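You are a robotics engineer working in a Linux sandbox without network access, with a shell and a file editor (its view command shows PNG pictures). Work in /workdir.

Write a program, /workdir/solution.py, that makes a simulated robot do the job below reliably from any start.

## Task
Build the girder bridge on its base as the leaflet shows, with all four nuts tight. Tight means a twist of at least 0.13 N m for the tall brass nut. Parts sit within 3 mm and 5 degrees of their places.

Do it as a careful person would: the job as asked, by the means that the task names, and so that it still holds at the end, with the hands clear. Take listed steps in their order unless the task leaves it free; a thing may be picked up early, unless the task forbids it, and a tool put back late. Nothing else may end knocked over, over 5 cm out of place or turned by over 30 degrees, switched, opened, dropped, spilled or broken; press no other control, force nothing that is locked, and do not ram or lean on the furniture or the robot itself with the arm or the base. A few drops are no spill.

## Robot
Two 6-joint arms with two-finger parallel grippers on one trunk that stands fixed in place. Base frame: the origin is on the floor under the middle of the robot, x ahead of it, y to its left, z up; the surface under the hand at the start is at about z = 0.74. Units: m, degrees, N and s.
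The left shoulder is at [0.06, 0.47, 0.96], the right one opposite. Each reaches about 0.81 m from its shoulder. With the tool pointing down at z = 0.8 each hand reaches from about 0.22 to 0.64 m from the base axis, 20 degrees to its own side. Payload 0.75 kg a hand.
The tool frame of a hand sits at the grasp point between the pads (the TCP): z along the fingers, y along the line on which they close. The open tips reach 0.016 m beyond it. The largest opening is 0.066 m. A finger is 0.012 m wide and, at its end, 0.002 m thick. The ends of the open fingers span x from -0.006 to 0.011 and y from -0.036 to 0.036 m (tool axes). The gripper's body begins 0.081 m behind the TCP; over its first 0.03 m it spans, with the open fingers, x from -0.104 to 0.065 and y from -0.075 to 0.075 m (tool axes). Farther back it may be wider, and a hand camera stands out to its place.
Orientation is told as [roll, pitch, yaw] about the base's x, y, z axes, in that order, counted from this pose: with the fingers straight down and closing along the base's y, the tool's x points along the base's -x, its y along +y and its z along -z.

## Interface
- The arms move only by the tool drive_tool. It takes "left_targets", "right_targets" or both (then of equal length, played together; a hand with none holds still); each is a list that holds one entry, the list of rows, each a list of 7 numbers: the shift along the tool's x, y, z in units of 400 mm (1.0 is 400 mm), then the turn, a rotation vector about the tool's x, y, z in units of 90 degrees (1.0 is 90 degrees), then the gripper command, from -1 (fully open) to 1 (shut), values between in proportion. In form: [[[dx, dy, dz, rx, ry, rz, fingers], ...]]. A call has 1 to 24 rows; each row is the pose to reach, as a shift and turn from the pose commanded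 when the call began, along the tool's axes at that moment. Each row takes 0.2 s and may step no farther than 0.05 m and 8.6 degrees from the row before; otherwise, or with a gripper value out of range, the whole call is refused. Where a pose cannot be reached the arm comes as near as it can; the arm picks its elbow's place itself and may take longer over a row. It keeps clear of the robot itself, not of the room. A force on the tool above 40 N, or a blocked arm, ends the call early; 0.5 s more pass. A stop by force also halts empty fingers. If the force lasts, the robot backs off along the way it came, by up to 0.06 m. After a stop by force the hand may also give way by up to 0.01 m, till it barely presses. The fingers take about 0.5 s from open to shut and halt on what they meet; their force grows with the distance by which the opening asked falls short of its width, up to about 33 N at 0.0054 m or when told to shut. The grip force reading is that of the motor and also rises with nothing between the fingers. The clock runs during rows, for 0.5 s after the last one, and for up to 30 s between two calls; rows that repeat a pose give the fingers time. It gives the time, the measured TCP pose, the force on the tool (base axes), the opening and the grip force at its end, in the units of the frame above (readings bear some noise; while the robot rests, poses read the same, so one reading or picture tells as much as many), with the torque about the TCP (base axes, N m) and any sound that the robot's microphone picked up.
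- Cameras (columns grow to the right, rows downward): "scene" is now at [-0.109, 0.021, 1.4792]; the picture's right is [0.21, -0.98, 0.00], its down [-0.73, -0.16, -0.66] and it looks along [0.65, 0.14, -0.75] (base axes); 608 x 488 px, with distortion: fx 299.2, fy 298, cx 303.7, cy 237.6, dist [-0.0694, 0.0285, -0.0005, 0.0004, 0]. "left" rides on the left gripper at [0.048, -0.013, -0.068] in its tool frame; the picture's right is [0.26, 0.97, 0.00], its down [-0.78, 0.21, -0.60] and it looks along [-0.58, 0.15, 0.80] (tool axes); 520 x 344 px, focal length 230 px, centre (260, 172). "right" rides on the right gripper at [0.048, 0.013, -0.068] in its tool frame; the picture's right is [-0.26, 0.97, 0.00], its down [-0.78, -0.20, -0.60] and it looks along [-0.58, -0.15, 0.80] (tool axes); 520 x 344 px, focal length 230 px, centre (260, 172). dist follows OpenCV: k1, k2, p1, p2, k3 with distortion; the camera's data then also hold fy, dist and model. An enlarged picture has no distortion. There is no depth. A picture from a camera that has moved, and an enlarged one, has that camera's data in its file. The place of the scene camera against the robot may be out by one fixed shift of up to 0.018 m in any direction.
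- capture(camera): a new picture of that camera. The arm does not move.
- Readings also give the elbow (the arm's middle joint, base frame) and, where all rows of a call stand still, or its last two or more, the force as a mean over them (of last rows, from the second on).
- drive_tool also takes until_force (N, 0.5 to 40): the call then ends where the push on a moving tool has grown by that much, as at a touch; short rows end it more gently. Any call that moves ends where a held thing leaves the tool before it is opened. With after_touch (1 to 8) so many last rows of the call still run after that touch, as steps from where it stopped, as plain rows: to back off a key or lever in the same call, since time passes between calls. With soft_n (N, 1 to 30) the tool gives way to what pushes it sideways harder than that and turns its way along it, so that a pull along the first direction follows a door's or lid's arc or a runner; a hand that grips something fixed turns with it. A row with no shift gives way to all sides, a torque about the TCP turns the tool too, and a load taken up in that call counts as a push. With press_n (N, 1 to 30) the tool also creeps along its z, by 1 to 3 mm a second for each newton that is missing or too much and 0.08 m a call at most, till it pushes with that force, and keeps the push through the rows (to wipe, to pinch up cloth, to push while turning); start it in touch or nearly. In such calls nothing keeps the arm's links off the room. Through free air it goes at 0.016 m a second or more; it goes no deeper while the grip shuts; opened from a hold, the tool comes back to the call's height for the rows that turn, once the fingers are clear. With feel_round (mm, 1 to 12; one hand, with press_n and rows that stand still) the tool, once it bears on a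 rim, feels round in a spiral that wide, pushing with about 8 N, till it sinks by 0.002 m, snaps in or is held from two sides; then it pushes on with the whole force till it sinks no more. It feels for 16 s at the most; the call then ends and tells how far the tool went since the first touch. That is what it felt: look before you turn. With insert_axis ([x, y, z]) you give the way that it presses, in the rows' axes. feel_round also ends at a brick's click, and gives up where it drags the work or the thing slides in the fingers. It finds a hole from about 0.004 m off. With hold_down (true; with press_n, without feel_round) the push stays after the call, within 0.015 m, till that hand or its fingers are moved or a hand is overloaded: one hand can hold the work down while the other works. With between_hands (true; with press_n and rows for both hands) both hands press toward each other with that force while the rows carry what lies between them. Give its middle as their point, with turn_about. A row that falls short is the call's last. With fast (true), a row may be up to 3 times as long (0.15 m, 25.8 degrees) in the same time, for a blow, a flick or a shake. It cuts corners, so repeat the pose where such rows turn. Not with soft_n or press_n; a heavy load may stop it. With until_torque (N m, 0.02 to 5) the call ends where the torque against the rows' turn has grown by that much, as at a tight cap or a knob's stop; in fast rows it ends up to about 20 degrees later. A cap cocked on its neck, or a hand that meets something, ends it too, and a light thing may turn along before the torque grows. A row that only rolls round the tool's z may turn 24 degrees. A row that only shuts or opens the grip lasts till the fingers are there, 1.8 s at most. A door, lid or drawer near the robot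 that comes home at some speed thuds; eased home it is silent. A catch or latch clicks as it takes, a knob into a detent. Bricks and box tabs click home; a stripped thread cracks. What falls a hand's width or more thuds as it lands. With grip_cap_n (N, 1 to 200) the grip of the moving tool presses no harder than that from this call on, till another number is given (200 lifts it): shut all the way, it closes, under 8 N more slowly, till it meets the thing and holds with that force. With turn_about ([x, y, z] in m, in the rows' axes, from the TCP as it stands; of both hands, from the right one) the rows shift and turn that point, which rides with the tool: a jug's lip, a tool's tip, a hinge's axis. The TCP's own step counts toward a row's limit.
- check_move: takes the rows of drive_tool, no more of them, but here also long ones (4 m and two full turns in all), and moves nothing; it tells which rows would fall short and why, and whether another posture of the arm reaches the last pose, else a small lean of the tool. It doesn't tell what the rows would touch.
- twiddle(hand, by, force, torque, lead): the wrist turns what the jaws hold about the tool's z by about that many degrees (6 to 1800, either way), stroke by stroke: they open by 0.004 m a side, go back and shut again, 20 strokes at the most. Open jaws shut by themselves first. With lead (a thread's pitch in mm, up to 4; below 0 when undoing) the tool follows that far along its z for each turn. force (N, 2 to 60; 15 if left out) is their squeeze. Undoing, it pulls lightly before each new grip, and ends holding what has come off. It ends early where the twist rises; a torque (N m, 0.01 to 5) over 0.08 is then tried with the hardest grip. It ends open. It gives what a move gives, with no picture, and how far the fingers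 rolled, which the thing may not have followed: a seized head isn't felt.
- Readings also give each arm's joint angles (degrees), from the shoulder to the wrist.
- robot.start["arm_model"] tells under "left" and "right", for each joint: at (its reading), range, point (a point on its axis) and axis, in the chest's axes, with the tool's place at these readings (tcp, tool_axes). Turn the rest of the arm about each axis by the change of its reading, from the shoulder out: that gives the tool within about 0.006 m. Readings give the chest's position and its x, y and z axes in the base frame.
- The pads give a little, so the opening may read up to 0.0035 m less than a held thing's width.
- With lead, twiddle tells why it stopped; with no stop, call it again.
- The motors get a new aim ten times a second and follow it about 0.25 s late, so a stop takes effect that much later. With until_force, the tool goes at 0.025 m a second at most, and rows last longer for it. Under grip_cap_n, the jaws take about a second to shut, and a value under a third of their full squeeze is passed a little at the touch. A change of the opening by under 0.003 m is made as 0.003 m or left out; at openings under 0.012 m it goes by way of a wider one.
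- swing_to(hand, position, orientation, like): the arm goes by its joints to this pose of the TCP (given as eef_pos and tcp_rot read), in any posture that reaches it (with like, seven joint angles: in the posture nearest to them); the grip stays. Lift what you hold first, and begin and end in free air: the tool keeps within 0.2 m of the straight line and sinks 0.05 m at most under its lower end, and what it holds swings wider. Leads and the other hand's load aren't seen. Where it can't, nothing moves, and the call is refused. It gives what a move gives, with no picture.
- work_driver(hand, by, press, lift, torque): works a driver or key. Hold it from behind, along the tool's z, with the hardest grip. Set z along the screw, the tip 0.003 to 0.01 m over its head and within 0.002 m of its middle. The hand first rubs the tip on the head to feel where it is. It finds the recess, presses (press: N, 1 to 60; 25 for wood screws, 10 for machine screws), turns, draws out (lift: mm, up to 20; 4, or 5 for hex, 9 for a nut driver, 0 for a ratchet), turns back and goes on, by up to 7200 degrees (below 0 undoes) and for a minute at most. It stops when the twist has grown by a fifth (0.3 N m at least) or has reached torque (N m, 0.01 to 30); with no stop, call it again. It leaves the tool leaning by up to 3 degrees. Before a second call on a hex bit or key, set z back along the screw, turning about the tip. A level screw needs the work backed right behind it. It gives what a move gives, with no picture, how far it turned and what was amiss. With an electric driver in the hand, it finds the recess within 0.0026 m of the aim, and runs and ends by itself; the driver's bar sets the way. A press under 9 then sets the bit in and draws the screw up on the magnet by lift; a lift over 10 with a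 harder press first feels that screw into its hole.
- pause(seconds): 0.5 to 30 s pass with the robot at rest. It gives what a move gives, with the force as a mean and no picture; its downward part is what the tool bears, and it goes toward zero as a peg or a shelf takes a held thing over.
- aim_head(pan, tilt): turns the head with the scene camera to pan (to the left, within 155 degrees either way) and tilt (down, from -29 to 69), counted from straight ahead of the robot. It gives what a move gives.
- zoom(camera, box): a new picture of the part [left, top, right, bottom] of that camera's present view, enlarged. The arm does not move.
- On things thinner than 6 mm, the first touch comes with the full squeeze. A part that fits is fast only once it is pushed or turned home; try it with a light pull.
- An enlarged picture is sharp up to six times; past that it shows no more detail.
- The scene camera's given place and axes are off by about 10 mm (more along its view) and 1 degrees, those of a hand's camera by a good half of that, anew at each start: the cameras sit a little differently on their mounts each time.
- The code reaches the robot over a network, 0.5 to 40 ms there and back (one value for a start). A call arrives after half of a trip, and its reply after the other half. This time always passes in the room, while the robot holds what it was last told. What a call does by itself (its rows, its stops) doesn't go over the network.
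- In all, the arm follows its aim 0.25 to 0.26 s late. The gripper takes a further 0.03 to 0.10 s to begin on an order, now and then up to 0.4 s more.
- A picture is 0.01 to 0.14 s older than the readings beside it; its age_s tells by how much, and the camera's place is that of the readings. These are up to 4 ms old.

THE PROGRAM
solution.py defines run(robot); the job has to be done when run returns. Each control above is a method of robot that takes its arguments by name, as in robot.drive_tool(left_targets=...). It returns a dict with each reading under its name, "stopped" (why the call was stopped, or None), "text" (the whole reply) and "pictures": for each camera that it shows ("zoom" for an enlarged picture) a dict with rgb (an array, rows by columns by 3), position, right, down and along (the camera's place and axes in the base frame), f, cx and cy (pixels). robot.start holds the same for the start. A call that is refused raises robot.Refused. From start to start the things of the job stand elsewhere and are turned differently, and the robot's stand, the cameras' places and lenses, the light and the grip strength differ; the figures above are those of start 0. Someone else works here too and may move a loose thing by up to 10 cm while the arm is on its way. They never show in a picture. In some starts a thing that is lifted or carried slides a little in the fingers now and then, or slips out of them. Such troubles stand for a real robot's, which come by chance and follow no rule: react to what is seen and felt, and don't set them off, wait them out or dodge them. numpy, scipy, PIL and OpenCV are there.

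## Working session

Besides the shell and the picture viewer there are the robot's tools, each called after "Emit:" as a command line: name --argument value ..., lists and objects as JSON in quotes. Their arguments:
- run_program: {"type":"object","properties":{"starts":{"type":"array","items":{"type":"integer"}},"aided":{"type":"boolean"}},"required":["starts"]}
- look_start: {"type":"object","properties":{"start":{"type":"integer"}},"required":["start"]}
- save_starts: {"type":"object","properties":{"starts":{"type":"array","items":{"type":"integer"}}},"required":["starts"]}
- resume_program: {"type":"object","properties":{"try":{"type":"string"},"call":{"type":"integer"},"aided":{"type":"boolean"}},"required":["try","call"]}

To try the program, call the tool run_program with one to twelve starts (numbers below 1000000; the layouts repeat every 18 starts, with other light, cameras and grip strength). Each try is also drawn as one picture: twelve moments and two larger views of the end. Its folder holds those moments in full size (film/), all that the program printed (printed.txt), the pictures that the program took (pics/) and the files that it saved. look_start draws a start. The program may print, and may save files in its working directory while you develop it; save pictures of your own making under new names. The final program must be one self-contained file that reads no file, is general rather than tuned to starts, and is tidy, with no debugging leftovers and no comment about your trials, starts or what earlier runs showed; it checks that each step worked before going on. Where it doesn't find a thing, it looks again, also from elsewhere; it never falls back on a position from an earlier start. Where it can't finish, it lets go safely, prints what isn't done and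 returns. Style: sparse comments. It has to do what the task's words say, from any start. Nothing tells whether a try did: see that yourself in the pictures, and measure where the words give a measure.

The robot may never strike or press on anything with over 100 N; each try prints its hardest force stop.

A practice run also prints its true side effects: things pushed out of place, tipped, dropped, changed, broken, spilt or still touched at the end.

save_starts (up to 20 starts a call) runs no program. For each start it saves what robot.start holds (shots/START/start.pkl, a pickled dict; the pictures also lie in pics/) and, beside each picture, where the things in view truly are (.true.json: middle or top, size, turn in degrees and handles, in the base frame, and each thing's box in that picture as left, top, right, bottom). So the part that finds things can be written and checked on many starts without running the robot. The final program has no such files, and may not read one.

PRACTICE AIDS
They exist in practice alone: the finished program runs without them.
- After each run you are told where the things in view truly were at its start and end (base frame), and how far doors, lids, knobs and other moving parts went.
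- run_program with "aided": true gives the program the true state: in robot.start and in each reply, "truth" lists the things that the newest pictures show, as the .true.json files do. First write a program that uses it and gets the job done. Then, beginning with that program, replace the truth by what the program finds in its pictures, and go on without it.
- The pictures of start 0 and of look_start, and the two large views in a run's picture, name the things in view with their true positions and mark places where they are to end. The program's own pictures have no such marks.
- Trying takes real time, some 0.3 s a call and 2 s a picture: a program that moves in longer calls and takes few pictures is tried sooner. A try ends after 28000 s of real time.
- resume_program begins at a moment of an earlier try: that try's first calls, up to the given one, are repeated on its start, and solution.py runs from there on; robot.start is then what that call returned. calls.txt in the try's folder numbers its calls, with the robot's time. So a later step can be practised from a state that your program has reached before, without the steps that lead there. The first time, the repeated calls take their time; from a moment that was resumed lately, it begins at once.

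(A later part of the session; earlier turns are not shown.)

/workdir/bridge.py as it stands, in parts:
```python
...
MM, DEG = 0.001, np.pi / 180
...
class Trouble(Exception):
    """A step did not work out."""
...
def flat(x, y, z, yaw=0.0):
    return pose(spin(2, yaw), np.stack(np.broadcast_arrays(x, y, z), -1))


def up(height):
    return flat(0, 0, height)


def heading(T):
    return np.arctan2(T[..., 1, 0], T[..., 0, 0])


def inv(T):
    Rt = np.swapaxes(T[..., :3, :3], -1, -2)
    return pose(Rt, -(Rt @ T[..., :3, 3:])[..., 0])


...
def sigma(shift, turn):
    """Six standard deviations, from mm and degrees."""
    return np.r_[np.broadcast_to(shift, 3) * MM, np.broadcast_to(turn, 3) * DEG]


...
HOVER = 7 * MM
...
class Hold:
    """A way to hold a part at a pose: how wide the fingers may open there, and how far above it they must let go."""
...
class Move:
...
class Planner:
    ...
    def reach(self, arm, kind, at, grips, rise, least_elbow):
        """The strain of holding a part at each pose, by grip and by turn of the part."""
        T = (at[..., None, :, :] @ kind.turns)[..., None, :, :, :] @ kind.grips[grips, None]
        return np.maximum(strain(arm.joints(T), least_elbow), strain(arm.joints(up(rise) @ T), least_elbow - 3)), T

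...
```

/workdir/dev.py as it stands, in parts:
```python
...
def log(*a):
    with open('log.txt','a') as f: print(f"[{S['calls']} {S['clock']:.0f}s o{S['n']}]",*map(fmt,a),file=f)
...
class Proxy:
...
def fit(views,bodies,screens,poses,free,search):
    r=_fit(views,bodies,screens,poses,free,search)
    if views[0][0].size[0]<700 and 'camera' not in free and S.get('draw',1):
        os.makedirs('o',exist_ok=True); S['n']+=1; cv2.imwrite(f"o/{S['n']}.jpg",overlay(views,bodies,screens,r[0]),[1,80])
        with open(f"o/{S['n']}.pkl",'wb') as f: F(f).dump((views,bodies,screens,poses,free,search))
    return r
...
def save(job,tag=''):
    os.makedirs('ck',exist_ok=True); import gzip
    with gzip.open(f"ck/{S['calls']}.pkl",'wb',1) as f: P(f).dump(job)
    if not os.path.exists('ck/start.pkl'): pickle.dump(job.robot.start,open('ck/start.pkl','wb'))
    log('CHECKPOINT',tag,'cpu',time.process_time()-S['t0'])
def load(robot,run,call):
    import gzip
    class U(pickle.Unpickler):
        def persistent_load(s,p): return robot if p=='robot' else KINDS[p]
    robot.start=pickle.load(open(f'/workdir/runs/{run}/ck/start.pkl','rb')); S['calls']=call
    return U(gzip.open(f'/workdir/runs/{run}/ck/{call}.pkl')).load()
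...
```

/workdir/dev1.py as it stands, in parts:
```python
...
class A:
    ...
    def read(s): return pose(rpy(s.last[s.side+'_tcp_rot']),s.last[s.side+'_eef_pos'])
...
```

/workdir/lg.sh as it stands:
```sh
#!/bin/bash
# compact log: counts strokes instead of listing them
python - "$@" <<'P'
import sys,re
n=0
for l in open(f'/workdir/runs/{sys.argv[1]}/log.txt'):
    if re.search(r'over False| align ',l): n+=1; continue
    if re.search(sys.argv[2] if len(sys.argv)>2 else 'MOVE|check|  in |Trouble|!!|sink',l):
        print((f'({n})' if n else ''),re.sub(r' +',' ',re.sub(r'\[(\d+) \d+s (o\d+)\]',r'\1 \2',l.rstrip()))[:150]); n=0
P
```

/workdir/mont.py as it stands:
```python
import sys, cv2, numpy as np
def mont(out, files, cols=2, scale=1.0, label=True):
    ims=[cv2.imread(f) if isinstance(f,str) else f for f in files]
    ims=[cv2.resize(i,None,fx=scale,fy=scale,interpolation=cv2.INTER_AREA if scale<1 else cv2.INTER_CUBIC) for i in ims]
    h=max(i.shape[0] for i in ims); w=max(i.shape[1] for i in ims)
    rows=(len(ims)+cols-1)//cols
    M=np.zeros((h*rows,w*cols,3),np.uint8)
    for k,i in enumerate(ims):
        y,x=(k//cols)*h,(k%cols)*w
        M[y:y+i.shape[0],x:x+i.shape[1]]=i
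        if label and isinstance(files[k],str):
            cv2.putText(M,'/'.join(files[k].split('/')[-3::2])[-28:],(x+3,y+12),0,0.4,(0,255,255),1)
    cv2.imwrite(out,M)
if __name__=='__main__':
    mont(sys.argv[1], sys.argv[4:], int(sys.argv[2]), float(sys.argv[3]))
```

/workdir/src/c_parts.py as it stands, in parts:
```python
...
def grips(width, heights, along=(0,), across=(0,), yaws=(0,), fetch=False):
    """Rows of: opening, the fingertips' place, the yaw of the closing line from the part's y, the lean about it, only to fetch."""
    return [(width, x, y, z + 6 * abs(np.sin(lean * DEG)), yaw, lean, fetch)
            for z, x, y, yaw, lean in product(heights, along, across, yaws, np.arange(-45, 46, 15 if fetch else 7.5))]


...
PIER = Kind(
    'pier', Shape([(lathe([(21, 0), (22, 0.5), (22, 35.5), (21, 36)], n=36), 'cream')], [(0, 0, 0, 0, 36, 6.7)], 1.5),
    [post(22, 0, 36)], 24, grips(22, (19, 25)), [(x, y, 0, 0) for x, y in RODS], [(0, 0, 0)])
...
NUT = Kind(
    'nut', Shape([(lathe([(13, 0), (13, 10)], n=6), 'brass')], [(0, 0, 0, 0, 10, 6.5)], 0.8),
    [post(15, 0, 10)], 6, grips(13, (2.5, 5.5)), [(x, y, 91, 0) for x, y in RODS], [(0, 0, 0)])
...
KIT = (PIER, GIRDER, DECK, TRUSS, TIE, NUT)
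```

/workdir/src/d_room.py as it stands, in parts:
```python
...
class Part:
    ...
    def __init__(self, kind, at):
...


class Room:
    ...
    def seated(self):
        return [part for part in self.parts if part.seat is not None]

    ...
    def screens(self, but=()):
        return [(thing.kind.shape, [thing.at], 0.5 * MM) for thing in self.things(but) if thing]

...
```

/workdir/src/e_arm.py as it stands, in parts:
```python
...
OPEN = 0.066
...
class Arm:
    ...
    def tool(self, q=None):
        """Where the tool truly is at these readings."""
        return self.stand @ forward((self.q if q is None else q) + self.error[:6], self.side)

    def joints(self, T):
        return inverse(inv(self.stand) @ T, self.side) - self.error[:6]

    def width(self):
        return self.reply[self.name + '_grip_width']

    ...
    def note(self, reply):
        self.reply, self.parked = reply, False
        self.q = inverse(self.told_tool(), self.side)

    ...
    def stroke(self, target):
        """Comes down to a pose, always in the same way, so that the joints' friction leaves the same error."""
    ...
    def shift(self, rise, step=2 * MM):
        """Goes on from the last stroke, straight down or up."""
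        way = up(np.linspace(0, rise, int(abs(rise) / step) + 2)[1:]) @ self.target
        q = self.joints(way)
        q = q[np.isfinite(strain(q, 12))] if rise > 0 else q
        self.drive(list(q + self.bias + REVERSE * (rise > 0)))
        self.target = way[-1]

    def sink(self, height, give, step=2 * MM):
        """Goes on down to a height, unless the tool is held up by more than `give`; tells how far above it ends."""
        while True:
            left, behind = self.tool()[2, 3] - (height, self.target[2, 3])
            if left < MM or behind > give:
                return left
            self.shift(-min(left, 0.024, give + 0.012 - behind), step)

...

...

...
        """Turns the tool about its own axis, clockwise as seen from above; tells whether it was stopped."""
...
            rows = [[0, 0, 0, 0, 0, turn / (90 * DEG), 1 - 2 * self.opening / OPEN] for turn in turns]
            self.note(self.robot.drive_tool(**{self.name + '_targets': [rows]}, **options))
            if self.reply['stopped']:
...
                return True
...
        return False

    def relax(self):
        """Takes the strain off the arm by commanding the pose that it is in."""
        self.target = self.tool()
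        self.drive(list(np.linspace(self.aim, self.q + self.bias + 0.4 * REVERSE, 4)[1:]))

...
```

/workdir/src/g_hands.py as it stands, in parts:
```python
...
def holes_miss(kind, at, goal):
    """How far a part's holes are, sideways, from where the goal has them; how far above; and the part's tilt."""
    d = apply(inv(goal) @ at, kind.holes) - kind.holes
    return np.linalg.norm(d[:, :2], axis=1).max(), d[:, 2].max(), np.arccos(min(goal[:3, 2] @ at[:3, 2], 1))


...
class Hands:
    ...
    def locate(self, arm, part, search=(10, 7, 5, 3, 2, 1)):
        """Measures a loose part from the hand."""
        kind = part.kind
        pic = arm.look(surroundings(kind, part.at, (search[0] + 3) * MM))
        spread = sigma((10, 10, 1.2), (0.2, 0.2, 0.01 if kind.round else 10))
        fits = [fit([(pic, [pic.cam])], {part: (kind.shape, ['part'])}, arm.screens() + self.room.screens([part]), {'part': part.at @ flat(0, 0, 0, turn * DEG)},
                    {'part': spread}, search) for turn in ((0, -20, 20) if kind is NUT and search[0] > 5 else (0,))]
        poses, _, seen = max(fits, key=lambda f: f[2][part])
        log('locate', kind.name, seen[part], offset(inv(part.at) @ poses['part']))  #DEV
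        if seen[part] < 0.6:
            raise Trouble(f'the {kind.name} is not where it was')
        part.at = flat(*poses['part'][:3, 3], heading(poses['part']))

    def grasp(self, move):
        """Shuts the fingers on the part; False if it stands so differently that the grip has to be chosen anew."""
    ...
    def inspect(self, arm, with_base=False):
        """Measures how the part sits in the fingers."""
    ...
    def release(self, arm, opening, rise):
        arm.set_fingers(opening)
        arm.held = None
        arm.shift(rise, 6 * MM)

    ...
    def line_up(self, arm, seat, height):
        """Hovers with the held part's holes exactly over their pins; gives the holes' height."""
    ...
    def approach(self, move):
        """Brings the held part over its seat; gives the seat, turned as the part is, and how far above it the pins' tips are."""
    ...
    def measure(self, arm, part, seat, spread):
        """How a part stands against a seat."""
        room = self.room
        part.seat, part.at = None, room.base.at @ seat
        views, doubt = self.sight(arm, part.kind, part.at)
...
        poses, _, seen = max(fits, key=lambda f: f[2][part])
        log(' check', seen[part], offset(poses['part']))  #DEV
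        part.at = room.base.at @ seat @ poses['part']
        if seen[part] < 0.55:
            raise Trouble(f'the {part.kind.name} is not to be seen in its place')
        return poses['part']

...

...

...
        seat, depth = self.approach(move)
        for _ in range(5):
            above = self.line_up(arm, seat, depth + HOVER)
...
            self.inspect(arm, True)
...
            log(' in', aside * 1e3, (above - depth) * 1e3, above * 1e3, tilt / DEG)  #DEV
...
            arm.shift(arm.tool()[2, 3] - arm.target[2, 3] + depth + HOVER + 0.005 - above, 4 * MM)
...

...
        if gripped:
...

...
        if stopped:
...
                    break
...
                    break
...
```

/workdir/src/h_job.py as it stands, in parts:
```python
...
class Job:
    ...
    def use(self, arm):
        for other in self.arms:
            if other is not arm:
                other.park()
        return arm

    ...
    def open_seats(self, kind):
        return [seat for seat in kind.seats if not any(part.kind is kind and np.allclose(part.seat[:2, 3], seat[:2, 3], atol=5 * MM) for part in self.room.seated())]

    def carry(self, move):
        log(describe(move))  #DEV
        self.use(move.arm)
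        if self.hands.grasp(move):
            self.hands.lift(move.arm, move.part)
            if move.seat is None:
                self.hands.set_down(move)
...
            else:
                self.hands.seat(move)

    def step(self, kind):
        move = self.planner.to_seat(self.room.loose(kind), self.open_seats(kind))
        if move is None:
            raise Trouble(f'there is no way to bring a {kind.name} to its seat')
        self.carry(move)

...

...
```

```bash
cd /workdir
python - <<'E'
s=open('src/c_parts.py').read()
s=s.replace("grips(13, (2.5,))","grips(13, (2.5, 5.5))")
s=s.replace("KIT = (PIER","TURNING = np.flatnonzero(NUT.leans == 0)[-1]\nKIT = (PIER")
open('src/c_parts.py','w').write(s)
s=open('src/d_room.py').read()
s=s.replace("self.kind, self.at, self.seat = kind, at, None","self.kind, self.at, self.seat, self.tight = kind, at, None, False")
open('src/d_room.py','w').write(s)
s=open('src/e_arm.py').read()
a=s.index("    def roll(self"); b=s.index("    def relax(self")
s=s[:a]+'''    def room_to_roll(self, q):
        return 160 * DEG + self.side * q[..., 5]

    def roll(self, angle, step, **options):
        """Turns the tool about its own axis, clockwise as seen from above; tells whether it was stopped."""
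        for turns in np.array_split(np.arange(int(angle / step) + 1), int(angle / step) // 24 + 1):
            turns = (turns - turns[0] + 1) * angle / (int(angle / step) + 1)
            rows = [[0, 0, 0, 0, 0, turn / (90 * DEG), 1 - 2 * self.opening / OPEN] for turn in turns]
            self.note(self.robot.drive_tool(**{self.name + '_targets': [rows]}, **options))
            if self.reply['stopped']:
                self.aim, self.target, self.adrift = self.q, self.tool(), True
                return True
            self.aim, self.target = self.aim - np.eye(6)[5] * self.side * turns[-1], self.target @ flat(0, 0, 0, turns[-1])
        return False

'''+s[b:]
open('src/e_arm.py','w').write(s)
s=open('src/g_hands.py').read()
s=s.replace("for turn in ((0, -20, 20) if kind is NUT and search[0] > 5 else (0,))]","for turn in ((0, -20, 20) if kind is NUT and search[0] > 5 else (0,))]")
s=s.rstrip('\n')+'''

    def wound_back(self, arm, at, grip):
        """The one of a nut's six like poses from which the wrist has the longest stroke."""
        q = arm.joints(at @ NUT.turns @ grip)
        return at @ NUT.turns[np.where(np.abs(q[:, 5]) < 154 * DEG, arm.room_to_roll(q), 0).argmax()]

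    def start_nut(self, move):
        """Sets the held nut on its rod and gives it its first turn."""
        arm, nut = move.arm, move.part
        move.put.at = self.wound_back(arm, move.put.at, inv(arm.grip))
        seat, depth = self.approach(move)
        for _ in range(5):
            above = self.line_up(arm, seat, depth + HOVER)
            arm.sink(arm.tool()[2, 3] - above + depth - 6 * MM, 3 * MM)
            self.inspect(arm, True)
            aside, above, tilt = holes_miss(NUT, nut.at, self.room.base.at @ seat)
            log(' in', aside * 1e3, (above - depth) * 1e3, above * 1e3, tilt / DEG)  #DEV
            if aside < 2.2 * MM and above < depth - 1.2 * MM and tilt < 4 * DEG:
                nut.seat = seat @ up(above)
                return self.twist(arm, nut)
            arm.shift(arm.tool()[2, 3] - arm.target[2, 3] + depth + HOVER + 0.005 - above, 4 * MM)
        raise Trouble('the nut does not sit on its rod')

    def turn_nut(self, arm, nut):
        hold = Hold(0, self.wound_back(arm, nut.at, NUT.grips[TURNING]), 0.022, 0)
        gripped = self.grasp(Move(arm, nut, TURNING, hold, hold))
        nut.seat = flat(*nut.seat[:3, 3], heading(inv(self.room.base.at) @ nut.at))
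        if gripped:
            self.twist(arm, nut)

    def twist(self, arm, nut):
        """One stroke of the wrist; where the nut comes to bear, it is drawn tight."""
        before, height = arm.q[5], nut.seat[2, 3] - NUT.seats[0][2, 3]
        stopped = arm.roll(arm.room_to_roll(arm.aim), (12 if height > 2.5 * MM else 5) * DEG, until_torque=0.12)
        log(' twist', height * 1e3, abs(arm.q[5] - before) / DEG, stopped, arm.reply[arm.name + '_ft_torque'], arm.width() * 1e3)  #DEV
        if stopped:
            for k in range(14):
                if arm.room_to_roll(arm.aim) < 0 or arm.roll(2 * DEG, 3 * DEG):
                    break
                log('  tq', abs(arm.q[5] - before) / DEG, (arm.aim - arm.q)[5] / DEG, arm.reply[arm.name + '_ft_torque'][2], arm.width() * 1e3, (arm.tool() - arm.target)[:3, 3] * 1e3)  #DEV
                if arm.reply[arm.name + '_ft_torque'][2] > 0.55 or arm.width() > 0.0135:
                    break
            nut.tight = True
        turned = abs(arm.q[5] - before)
        seat = nut.seat @ flat(0, 0, -min(turned / (2 * np.pi) * 1.25 * MM, max(height, 0)), -turned)
        arm.relax()
        self.release(arm, 0.019, 0.02)
        d = self.measure(arm, nut, seat, sigma((1, 1, 1.5), (2, 2, 15)))
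        aside, _, tilt = holes_miss(NUT, d, np.eye(4))
        if aside > 2.5 * MM or tilt > 6 * DEG:
            raise Trouble('the nut has not taken the thread')
        nut.seat = seat @ flat(0, 0, d[2, 3], heading(d))
        nut.at = self.room.base.at @ nut.seat


'''
s=s.replace('''        poses, _, seen = fit(views, {part: (part.kind.shape, [room.base.at @ seat, 'part'])}, arm.screens() + room.screens([part]),
                             {'part': np.eye(4), 'hand': np.eye(4)}, {'part': spread, 'hand': doubt}, (6, 4, 3, 2, 1, 0.6))
''','''        fits = [fit(views, {part: (part.kind.shape, [part.at, 'part'])}, arm.screens() + room.screens([part]),
                    {'part': flat(0, 0, 0, turn * DEG), 'hand': np.eye(4)}, {'part': spread, 'hand': doubt}, (6, 4, 3, 2, 1, 0.6))
                for turn in ((0, -20, 20) if part.kind is NUT else (0,))]
        poses, _, seen = max(fits, key=lambda f: f[2][part])
''')
open('src/g_hands.py','w').write(s)
s=open('src/h_job.py').read()
s=s.replace("np.allclose(part.seat, seat)","np.allclose(part.seat[:2, 3], seat[:2, 3], atol=5 * MM)")
s=s.replace('''            else:
                self.hands.seat(move)
''','''            elif move.part.kind is NUT:
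                self.hands.start_nut(move)
            else:
                self.hands.seat(move)
''')
s+='''
    def run_down(self, nut):
        arm = min(self.arms, key=lambda a: self.planner.reach(a, NUT, nut.at, [TURNING], 0.02, 24)[0].min())
        self.hands.turn_nut(self.use(arm), nut)
'''
open('src/h_job.py','w').write(s)
E
./build.sh; cat > solution.py <<'E'
import sys; sys.path.insert(0,'/workdir')
from dev import *
def run(robot):
    job=load(Proxy(robot),'025_start0',692); room=job.room; H=job.hands
    for p in room.parts: p.tight=False
    try:
        while 1:
            todo=[p for p in room.seated() if p.kind is NUT and not p.tight]
            if todo: job.run_down(todo[0])
            elif len(job.open_seats(NUT))==4: job.step(NUT)
            else: break
            save(job)
    except Exception:
        log(traceback.format_exc()); print(traceback.format_exc()[-100:]); save(job)
E
```

```text
(no output)
```

Emit:
resume_program --try "025_start0" --call 692

```text
start 0: the program ran to its end; ended at 966 s after 53 calls; force stops 0; side effects: none; picture: runs/029_start0/film.png
truly, at the start (base frame, m): bridge base middle [0.528, -0.025, 0.798], turned -90.0 degrees; cream pier middle [0.651, 0.213, 0.758], turned 172.0 degrees; cream pier middle [0.695, 0.276, 0.758], turned -94.0 degrees; cream pier middle [0.559, 0.312, 0.758], turned -140.0 degrees; cream pier middle [0.624, 0.13, 0.758], turned 175.0 degrees; green cross girder middle [0.527, 0.168, 0.75], turned 3.0 degrees; green cross girder middle [0.368, 0.154, 0.75], turned -14.0 degrees; blue bridge deck middle [0.413, -0.025, 0.746], turned -90.0 degrees; red side truss middle [0.352, -0.072, 0.77], turned 83.0 degrees; red side truss middle [0.284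, 0.038, 0.77], turned 91.0 degrees; yellow top tie middle [0.3, 0.303, 0.746], turned -102.0 degrees; yellow top tie middle [0.406, 0.326, 0.746], turned -105.0 degrees; yellow top tie middle [0.744, 0.364, 0.746], turned 18.0 degrees; yellow top tie middle [0.351, 0.269, 0.746], turned -88.0 degrees; tall brass nut middle [0.476, -0.239, 0.745], turned 135.0 degrees; tall brass nut middle [0.542, -0.232, 0.745], turned -141.0 degrees
truly, at the end (base frame, m): bridge base middle [0.427, 0.007, 0.798], turned -93.0 degrees; cream pier middle [0.383, -0.092, 0.774], turned -127.0 degrees; cream pier middle [0.395, 0.111, 0.774], turned -174.0 degrees; cream pier middle [0.471, 0.106, 0.774], turned 139.0 degrees; green cross girder middle [0.432, 0.109, 0.792], turned -3.0 degrees; green cross girder middle [0.421, -0.094, 0.792], turned 177.0 degrees; blue bridge deck middle [0.426, 0.008, 0.799], turned -93.0 degrees; red side truss middle [0.465, 0.005, 0.824], turned 87.0 degrees; red side truss middle [0.389, 0.009, 0.824], turned 87.0 degrees; yellow top tie middle [0.429, 0.04, 0.851], turned -3.0 degrees; yellow top tie middle [0.426, -0.027, 0.851], turned 177.0 degrees; yellow top tie middle [0.421, -0.094, 0.851], turned -3.0 degrees; yellow top tie middle [0.433, 0.109, 0.851], turned -3.0 degrees; tall brass nut middle [0.532, -0.241, 0.747], turned 104.0 degrees; tall brass nut middle [0.559, -0.234, 0.745], turned -114.0 degrees; tall brass nut middle [0.568, -0.289, 0.745], turned 56.0 degrees
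.kind.name} is not to be seen in its place')
bridge.Trouble: the nut is not to be seen in its place
```

```bash
cd /workdir; ./lg.sh 029_start0 'MOVE|check|  in |Trouble|Error|!!|twist|tq|width|down'
```

```text
 692 o0 MOVE nut r lean 0 pad [-2.5 0. 5.5] c 0.8=0.0+0.7 drop 0 [ 543.6 -227.1]->[387.4 -87.2 846.6] SEAT
 695 o3 MOVE nut r lean 0 pad [-2.5 0. 5.5] c 0.8=0.0+0.7 drop 0 [ 477.2 -234.7]->[387.4 -87.2 846.6] SEAT
(2) 701 o7 down [-0. 0.6 -1. 0.1 -0. 0.1] [-0.4 0.4 1. ]
 702 o7 width 12.00 13.00 32.70
(3) 725 o26 in 9.91 -10.78 -0.78 31.93
(2) 738 o48 in 1.07 -6.23 3.77 1.04
 739 o48 twist 3.77 227.82 False [-0.12, -0.02, 0.1] 12.00
 741 o48 !! drive_tool None ['heard: thud']
 745 o52 check 0.36 [ -2.9 -2.5 -5.7 6.6 -2.1 -12.7]
  return self.twist(arm, nut)
  File "/workdir/bridge.py", line 1583, in twist
  raise Trouble(f'the {part.kind.name} is not to be seen in its place')
 bridge.Trouble: the nut is not to be seen in its place
```

```bash
cd /workdir; grep -v "locate\|CHECKP" runs/029_start0/log.txt | tr -s ' ' | cut -c1-150 | sed -n '7,30p'; python -c "
import cv2,numpy as np
from mont import mont
r='runs/029_start0/o/%d.jpg'
mont('v/a.png',[cv2.imread(r%n)[:344,608:] for n in (12,14,26,30,48)]+[cv2.imread(r%48)[60:404,88:608]],3,0.9)"
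```

```text
[705 924s o8] inspect 0 1.00 [ 0.3 -0.1 -0.3 0.3 -0.1 -0.1] hand [-0.5 0.8 0.5 -0. -0. 0. ] 12.00
[711 932s o9] base 4 0.77 [-0.3 0.4 0. -0. 0. 0. ] hand [ 0.3 -0.7 0.3 -0.1 0.2 -0.1]
[711 932s o10] inspect 0 0.96 [-0.2 -0. 0.3 -0.1 0. -0.4] hand [-0.1 0.2 0.1 0. 0. 0. ] 12.00
[712 935s o10] over False 0.75 1.03 0.27 [ 0.1 -0.7] [0.2, -0.5, -0.2, 0.0, -0.2, -0.2] 75.93
[715 935s o11] base 4 0.76 [-0.1 0. 0. -0. 0. 0. ] hand [-0. -0.8 0.8 -0.1 0.3 -0. ]
[715 935s o12] inspect 0 0.88 [ 0.1 0.1 -0.2 -0.4 0. 0.3] hand [-0. 0. 0. 0. 0. 0.] 12.00
[715 935s o12] over True 0.98 0.74 0.31 [ 0.4 -0.9] [0.2, -0.5, -0.2, 0.0, -0.2, -0.2] 76.00
[716 938s o12] over False 1.38 0.24 0.11 [-1.4 0.1] [0.1, -0.4, -0.2, 0.1, 0.0, -0.1] 76.47
[717 941s o12] over False 0.37 -0.80 0.13 [-0.3 0.2] [0.2, -0.4, -0.2, 0.1, 0.1, -0.1] 76.51
[720 941s o13] base 4 0.77 [-0. -0. 0. -0. 0. 0.] hand [ 0.2 -0.7 0.7 -0. 0.2 -0.1]
[720 941s o14] inspect 0 0.83 [ 0. -0. -0. 0.1 0.1 -0.1] hand [-0. 0. 0. 0. 0. 0.] 12.00
[720 941s o14] over True 0.56 -0.57 0.18 [-0.4 0.4] [0.2, -0.4, -0.2, 0.1, 0.1, -0.1] 76.51
[725 945s o15] base 4 0.80 [-0.1 0.2 0. -0. 0. -0.1] hand [ 0.4 0. 1.1 0.2 0.5 -0.1]
[725 945s o26] inspect 10 0.85 [ -7.6 -0.8 9.3 -0.4 -32. -0.7] hand [ 0. 0.1 0. -0. 0. -0. ] 12.00
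[725 945s o26] in 9.91 -10.78 -0.78 31.93
[727 951s o26] over False 0.76 -0.30 0.49 [0.5 0.5] [0.2, -0.4, -0.2, 0.1, 0.1, -0.1] 78.59
[730 951s o27] base 4 0.82 [ 0.9 -1.8 0. -0. 0. -0.5] hand [-0.6 0.5 0.9 0.4 0.3 0.1]
[730 951s o44] inspect 16 0.71 [-2.1 -0.9 3.7 1.2 -0.5 0.3] hand [0. 0. 0. 0. 0. 0.] 12.00
[730 951s o44] over True 2.70 -4.41 1.47 [-0.9 -2.5] [0.2, -0.4, -0.2, 0.1, 0.1, -0.1] 78.55
[731 955s o44] over False 0.26 -0.51 0.03 [-0.1 0.2] [0.2, -0.4, -0.1, -0.2, -0.1, 0.3] 77.17
[734 955s o45] base 4 0.83 [-0. 0.1 0. -0. 0. 0. ] hand [-0.4 0.6 0.9 0.4 0.3 0.1]
[734 955s o46] inspect 0 0.96 [-1.2 -0.7 1.8 1.4 0.4 -2.7] hand [0. 0. 0. 0. 0. 0.] 12.00
[734 955s o46] over True 0.25 -2.82 0.40 [ 0.1 -0.2] [0.2, -0.4, -0.1, -0.2, -0.1, 0.3] 77.23
[738 957s o47] base 4 0.83 [-0.1 -0.1 0. -0. 0. -0. ] hand [-0.5 0.4 0.9 0.4 0.3 0.1]
```

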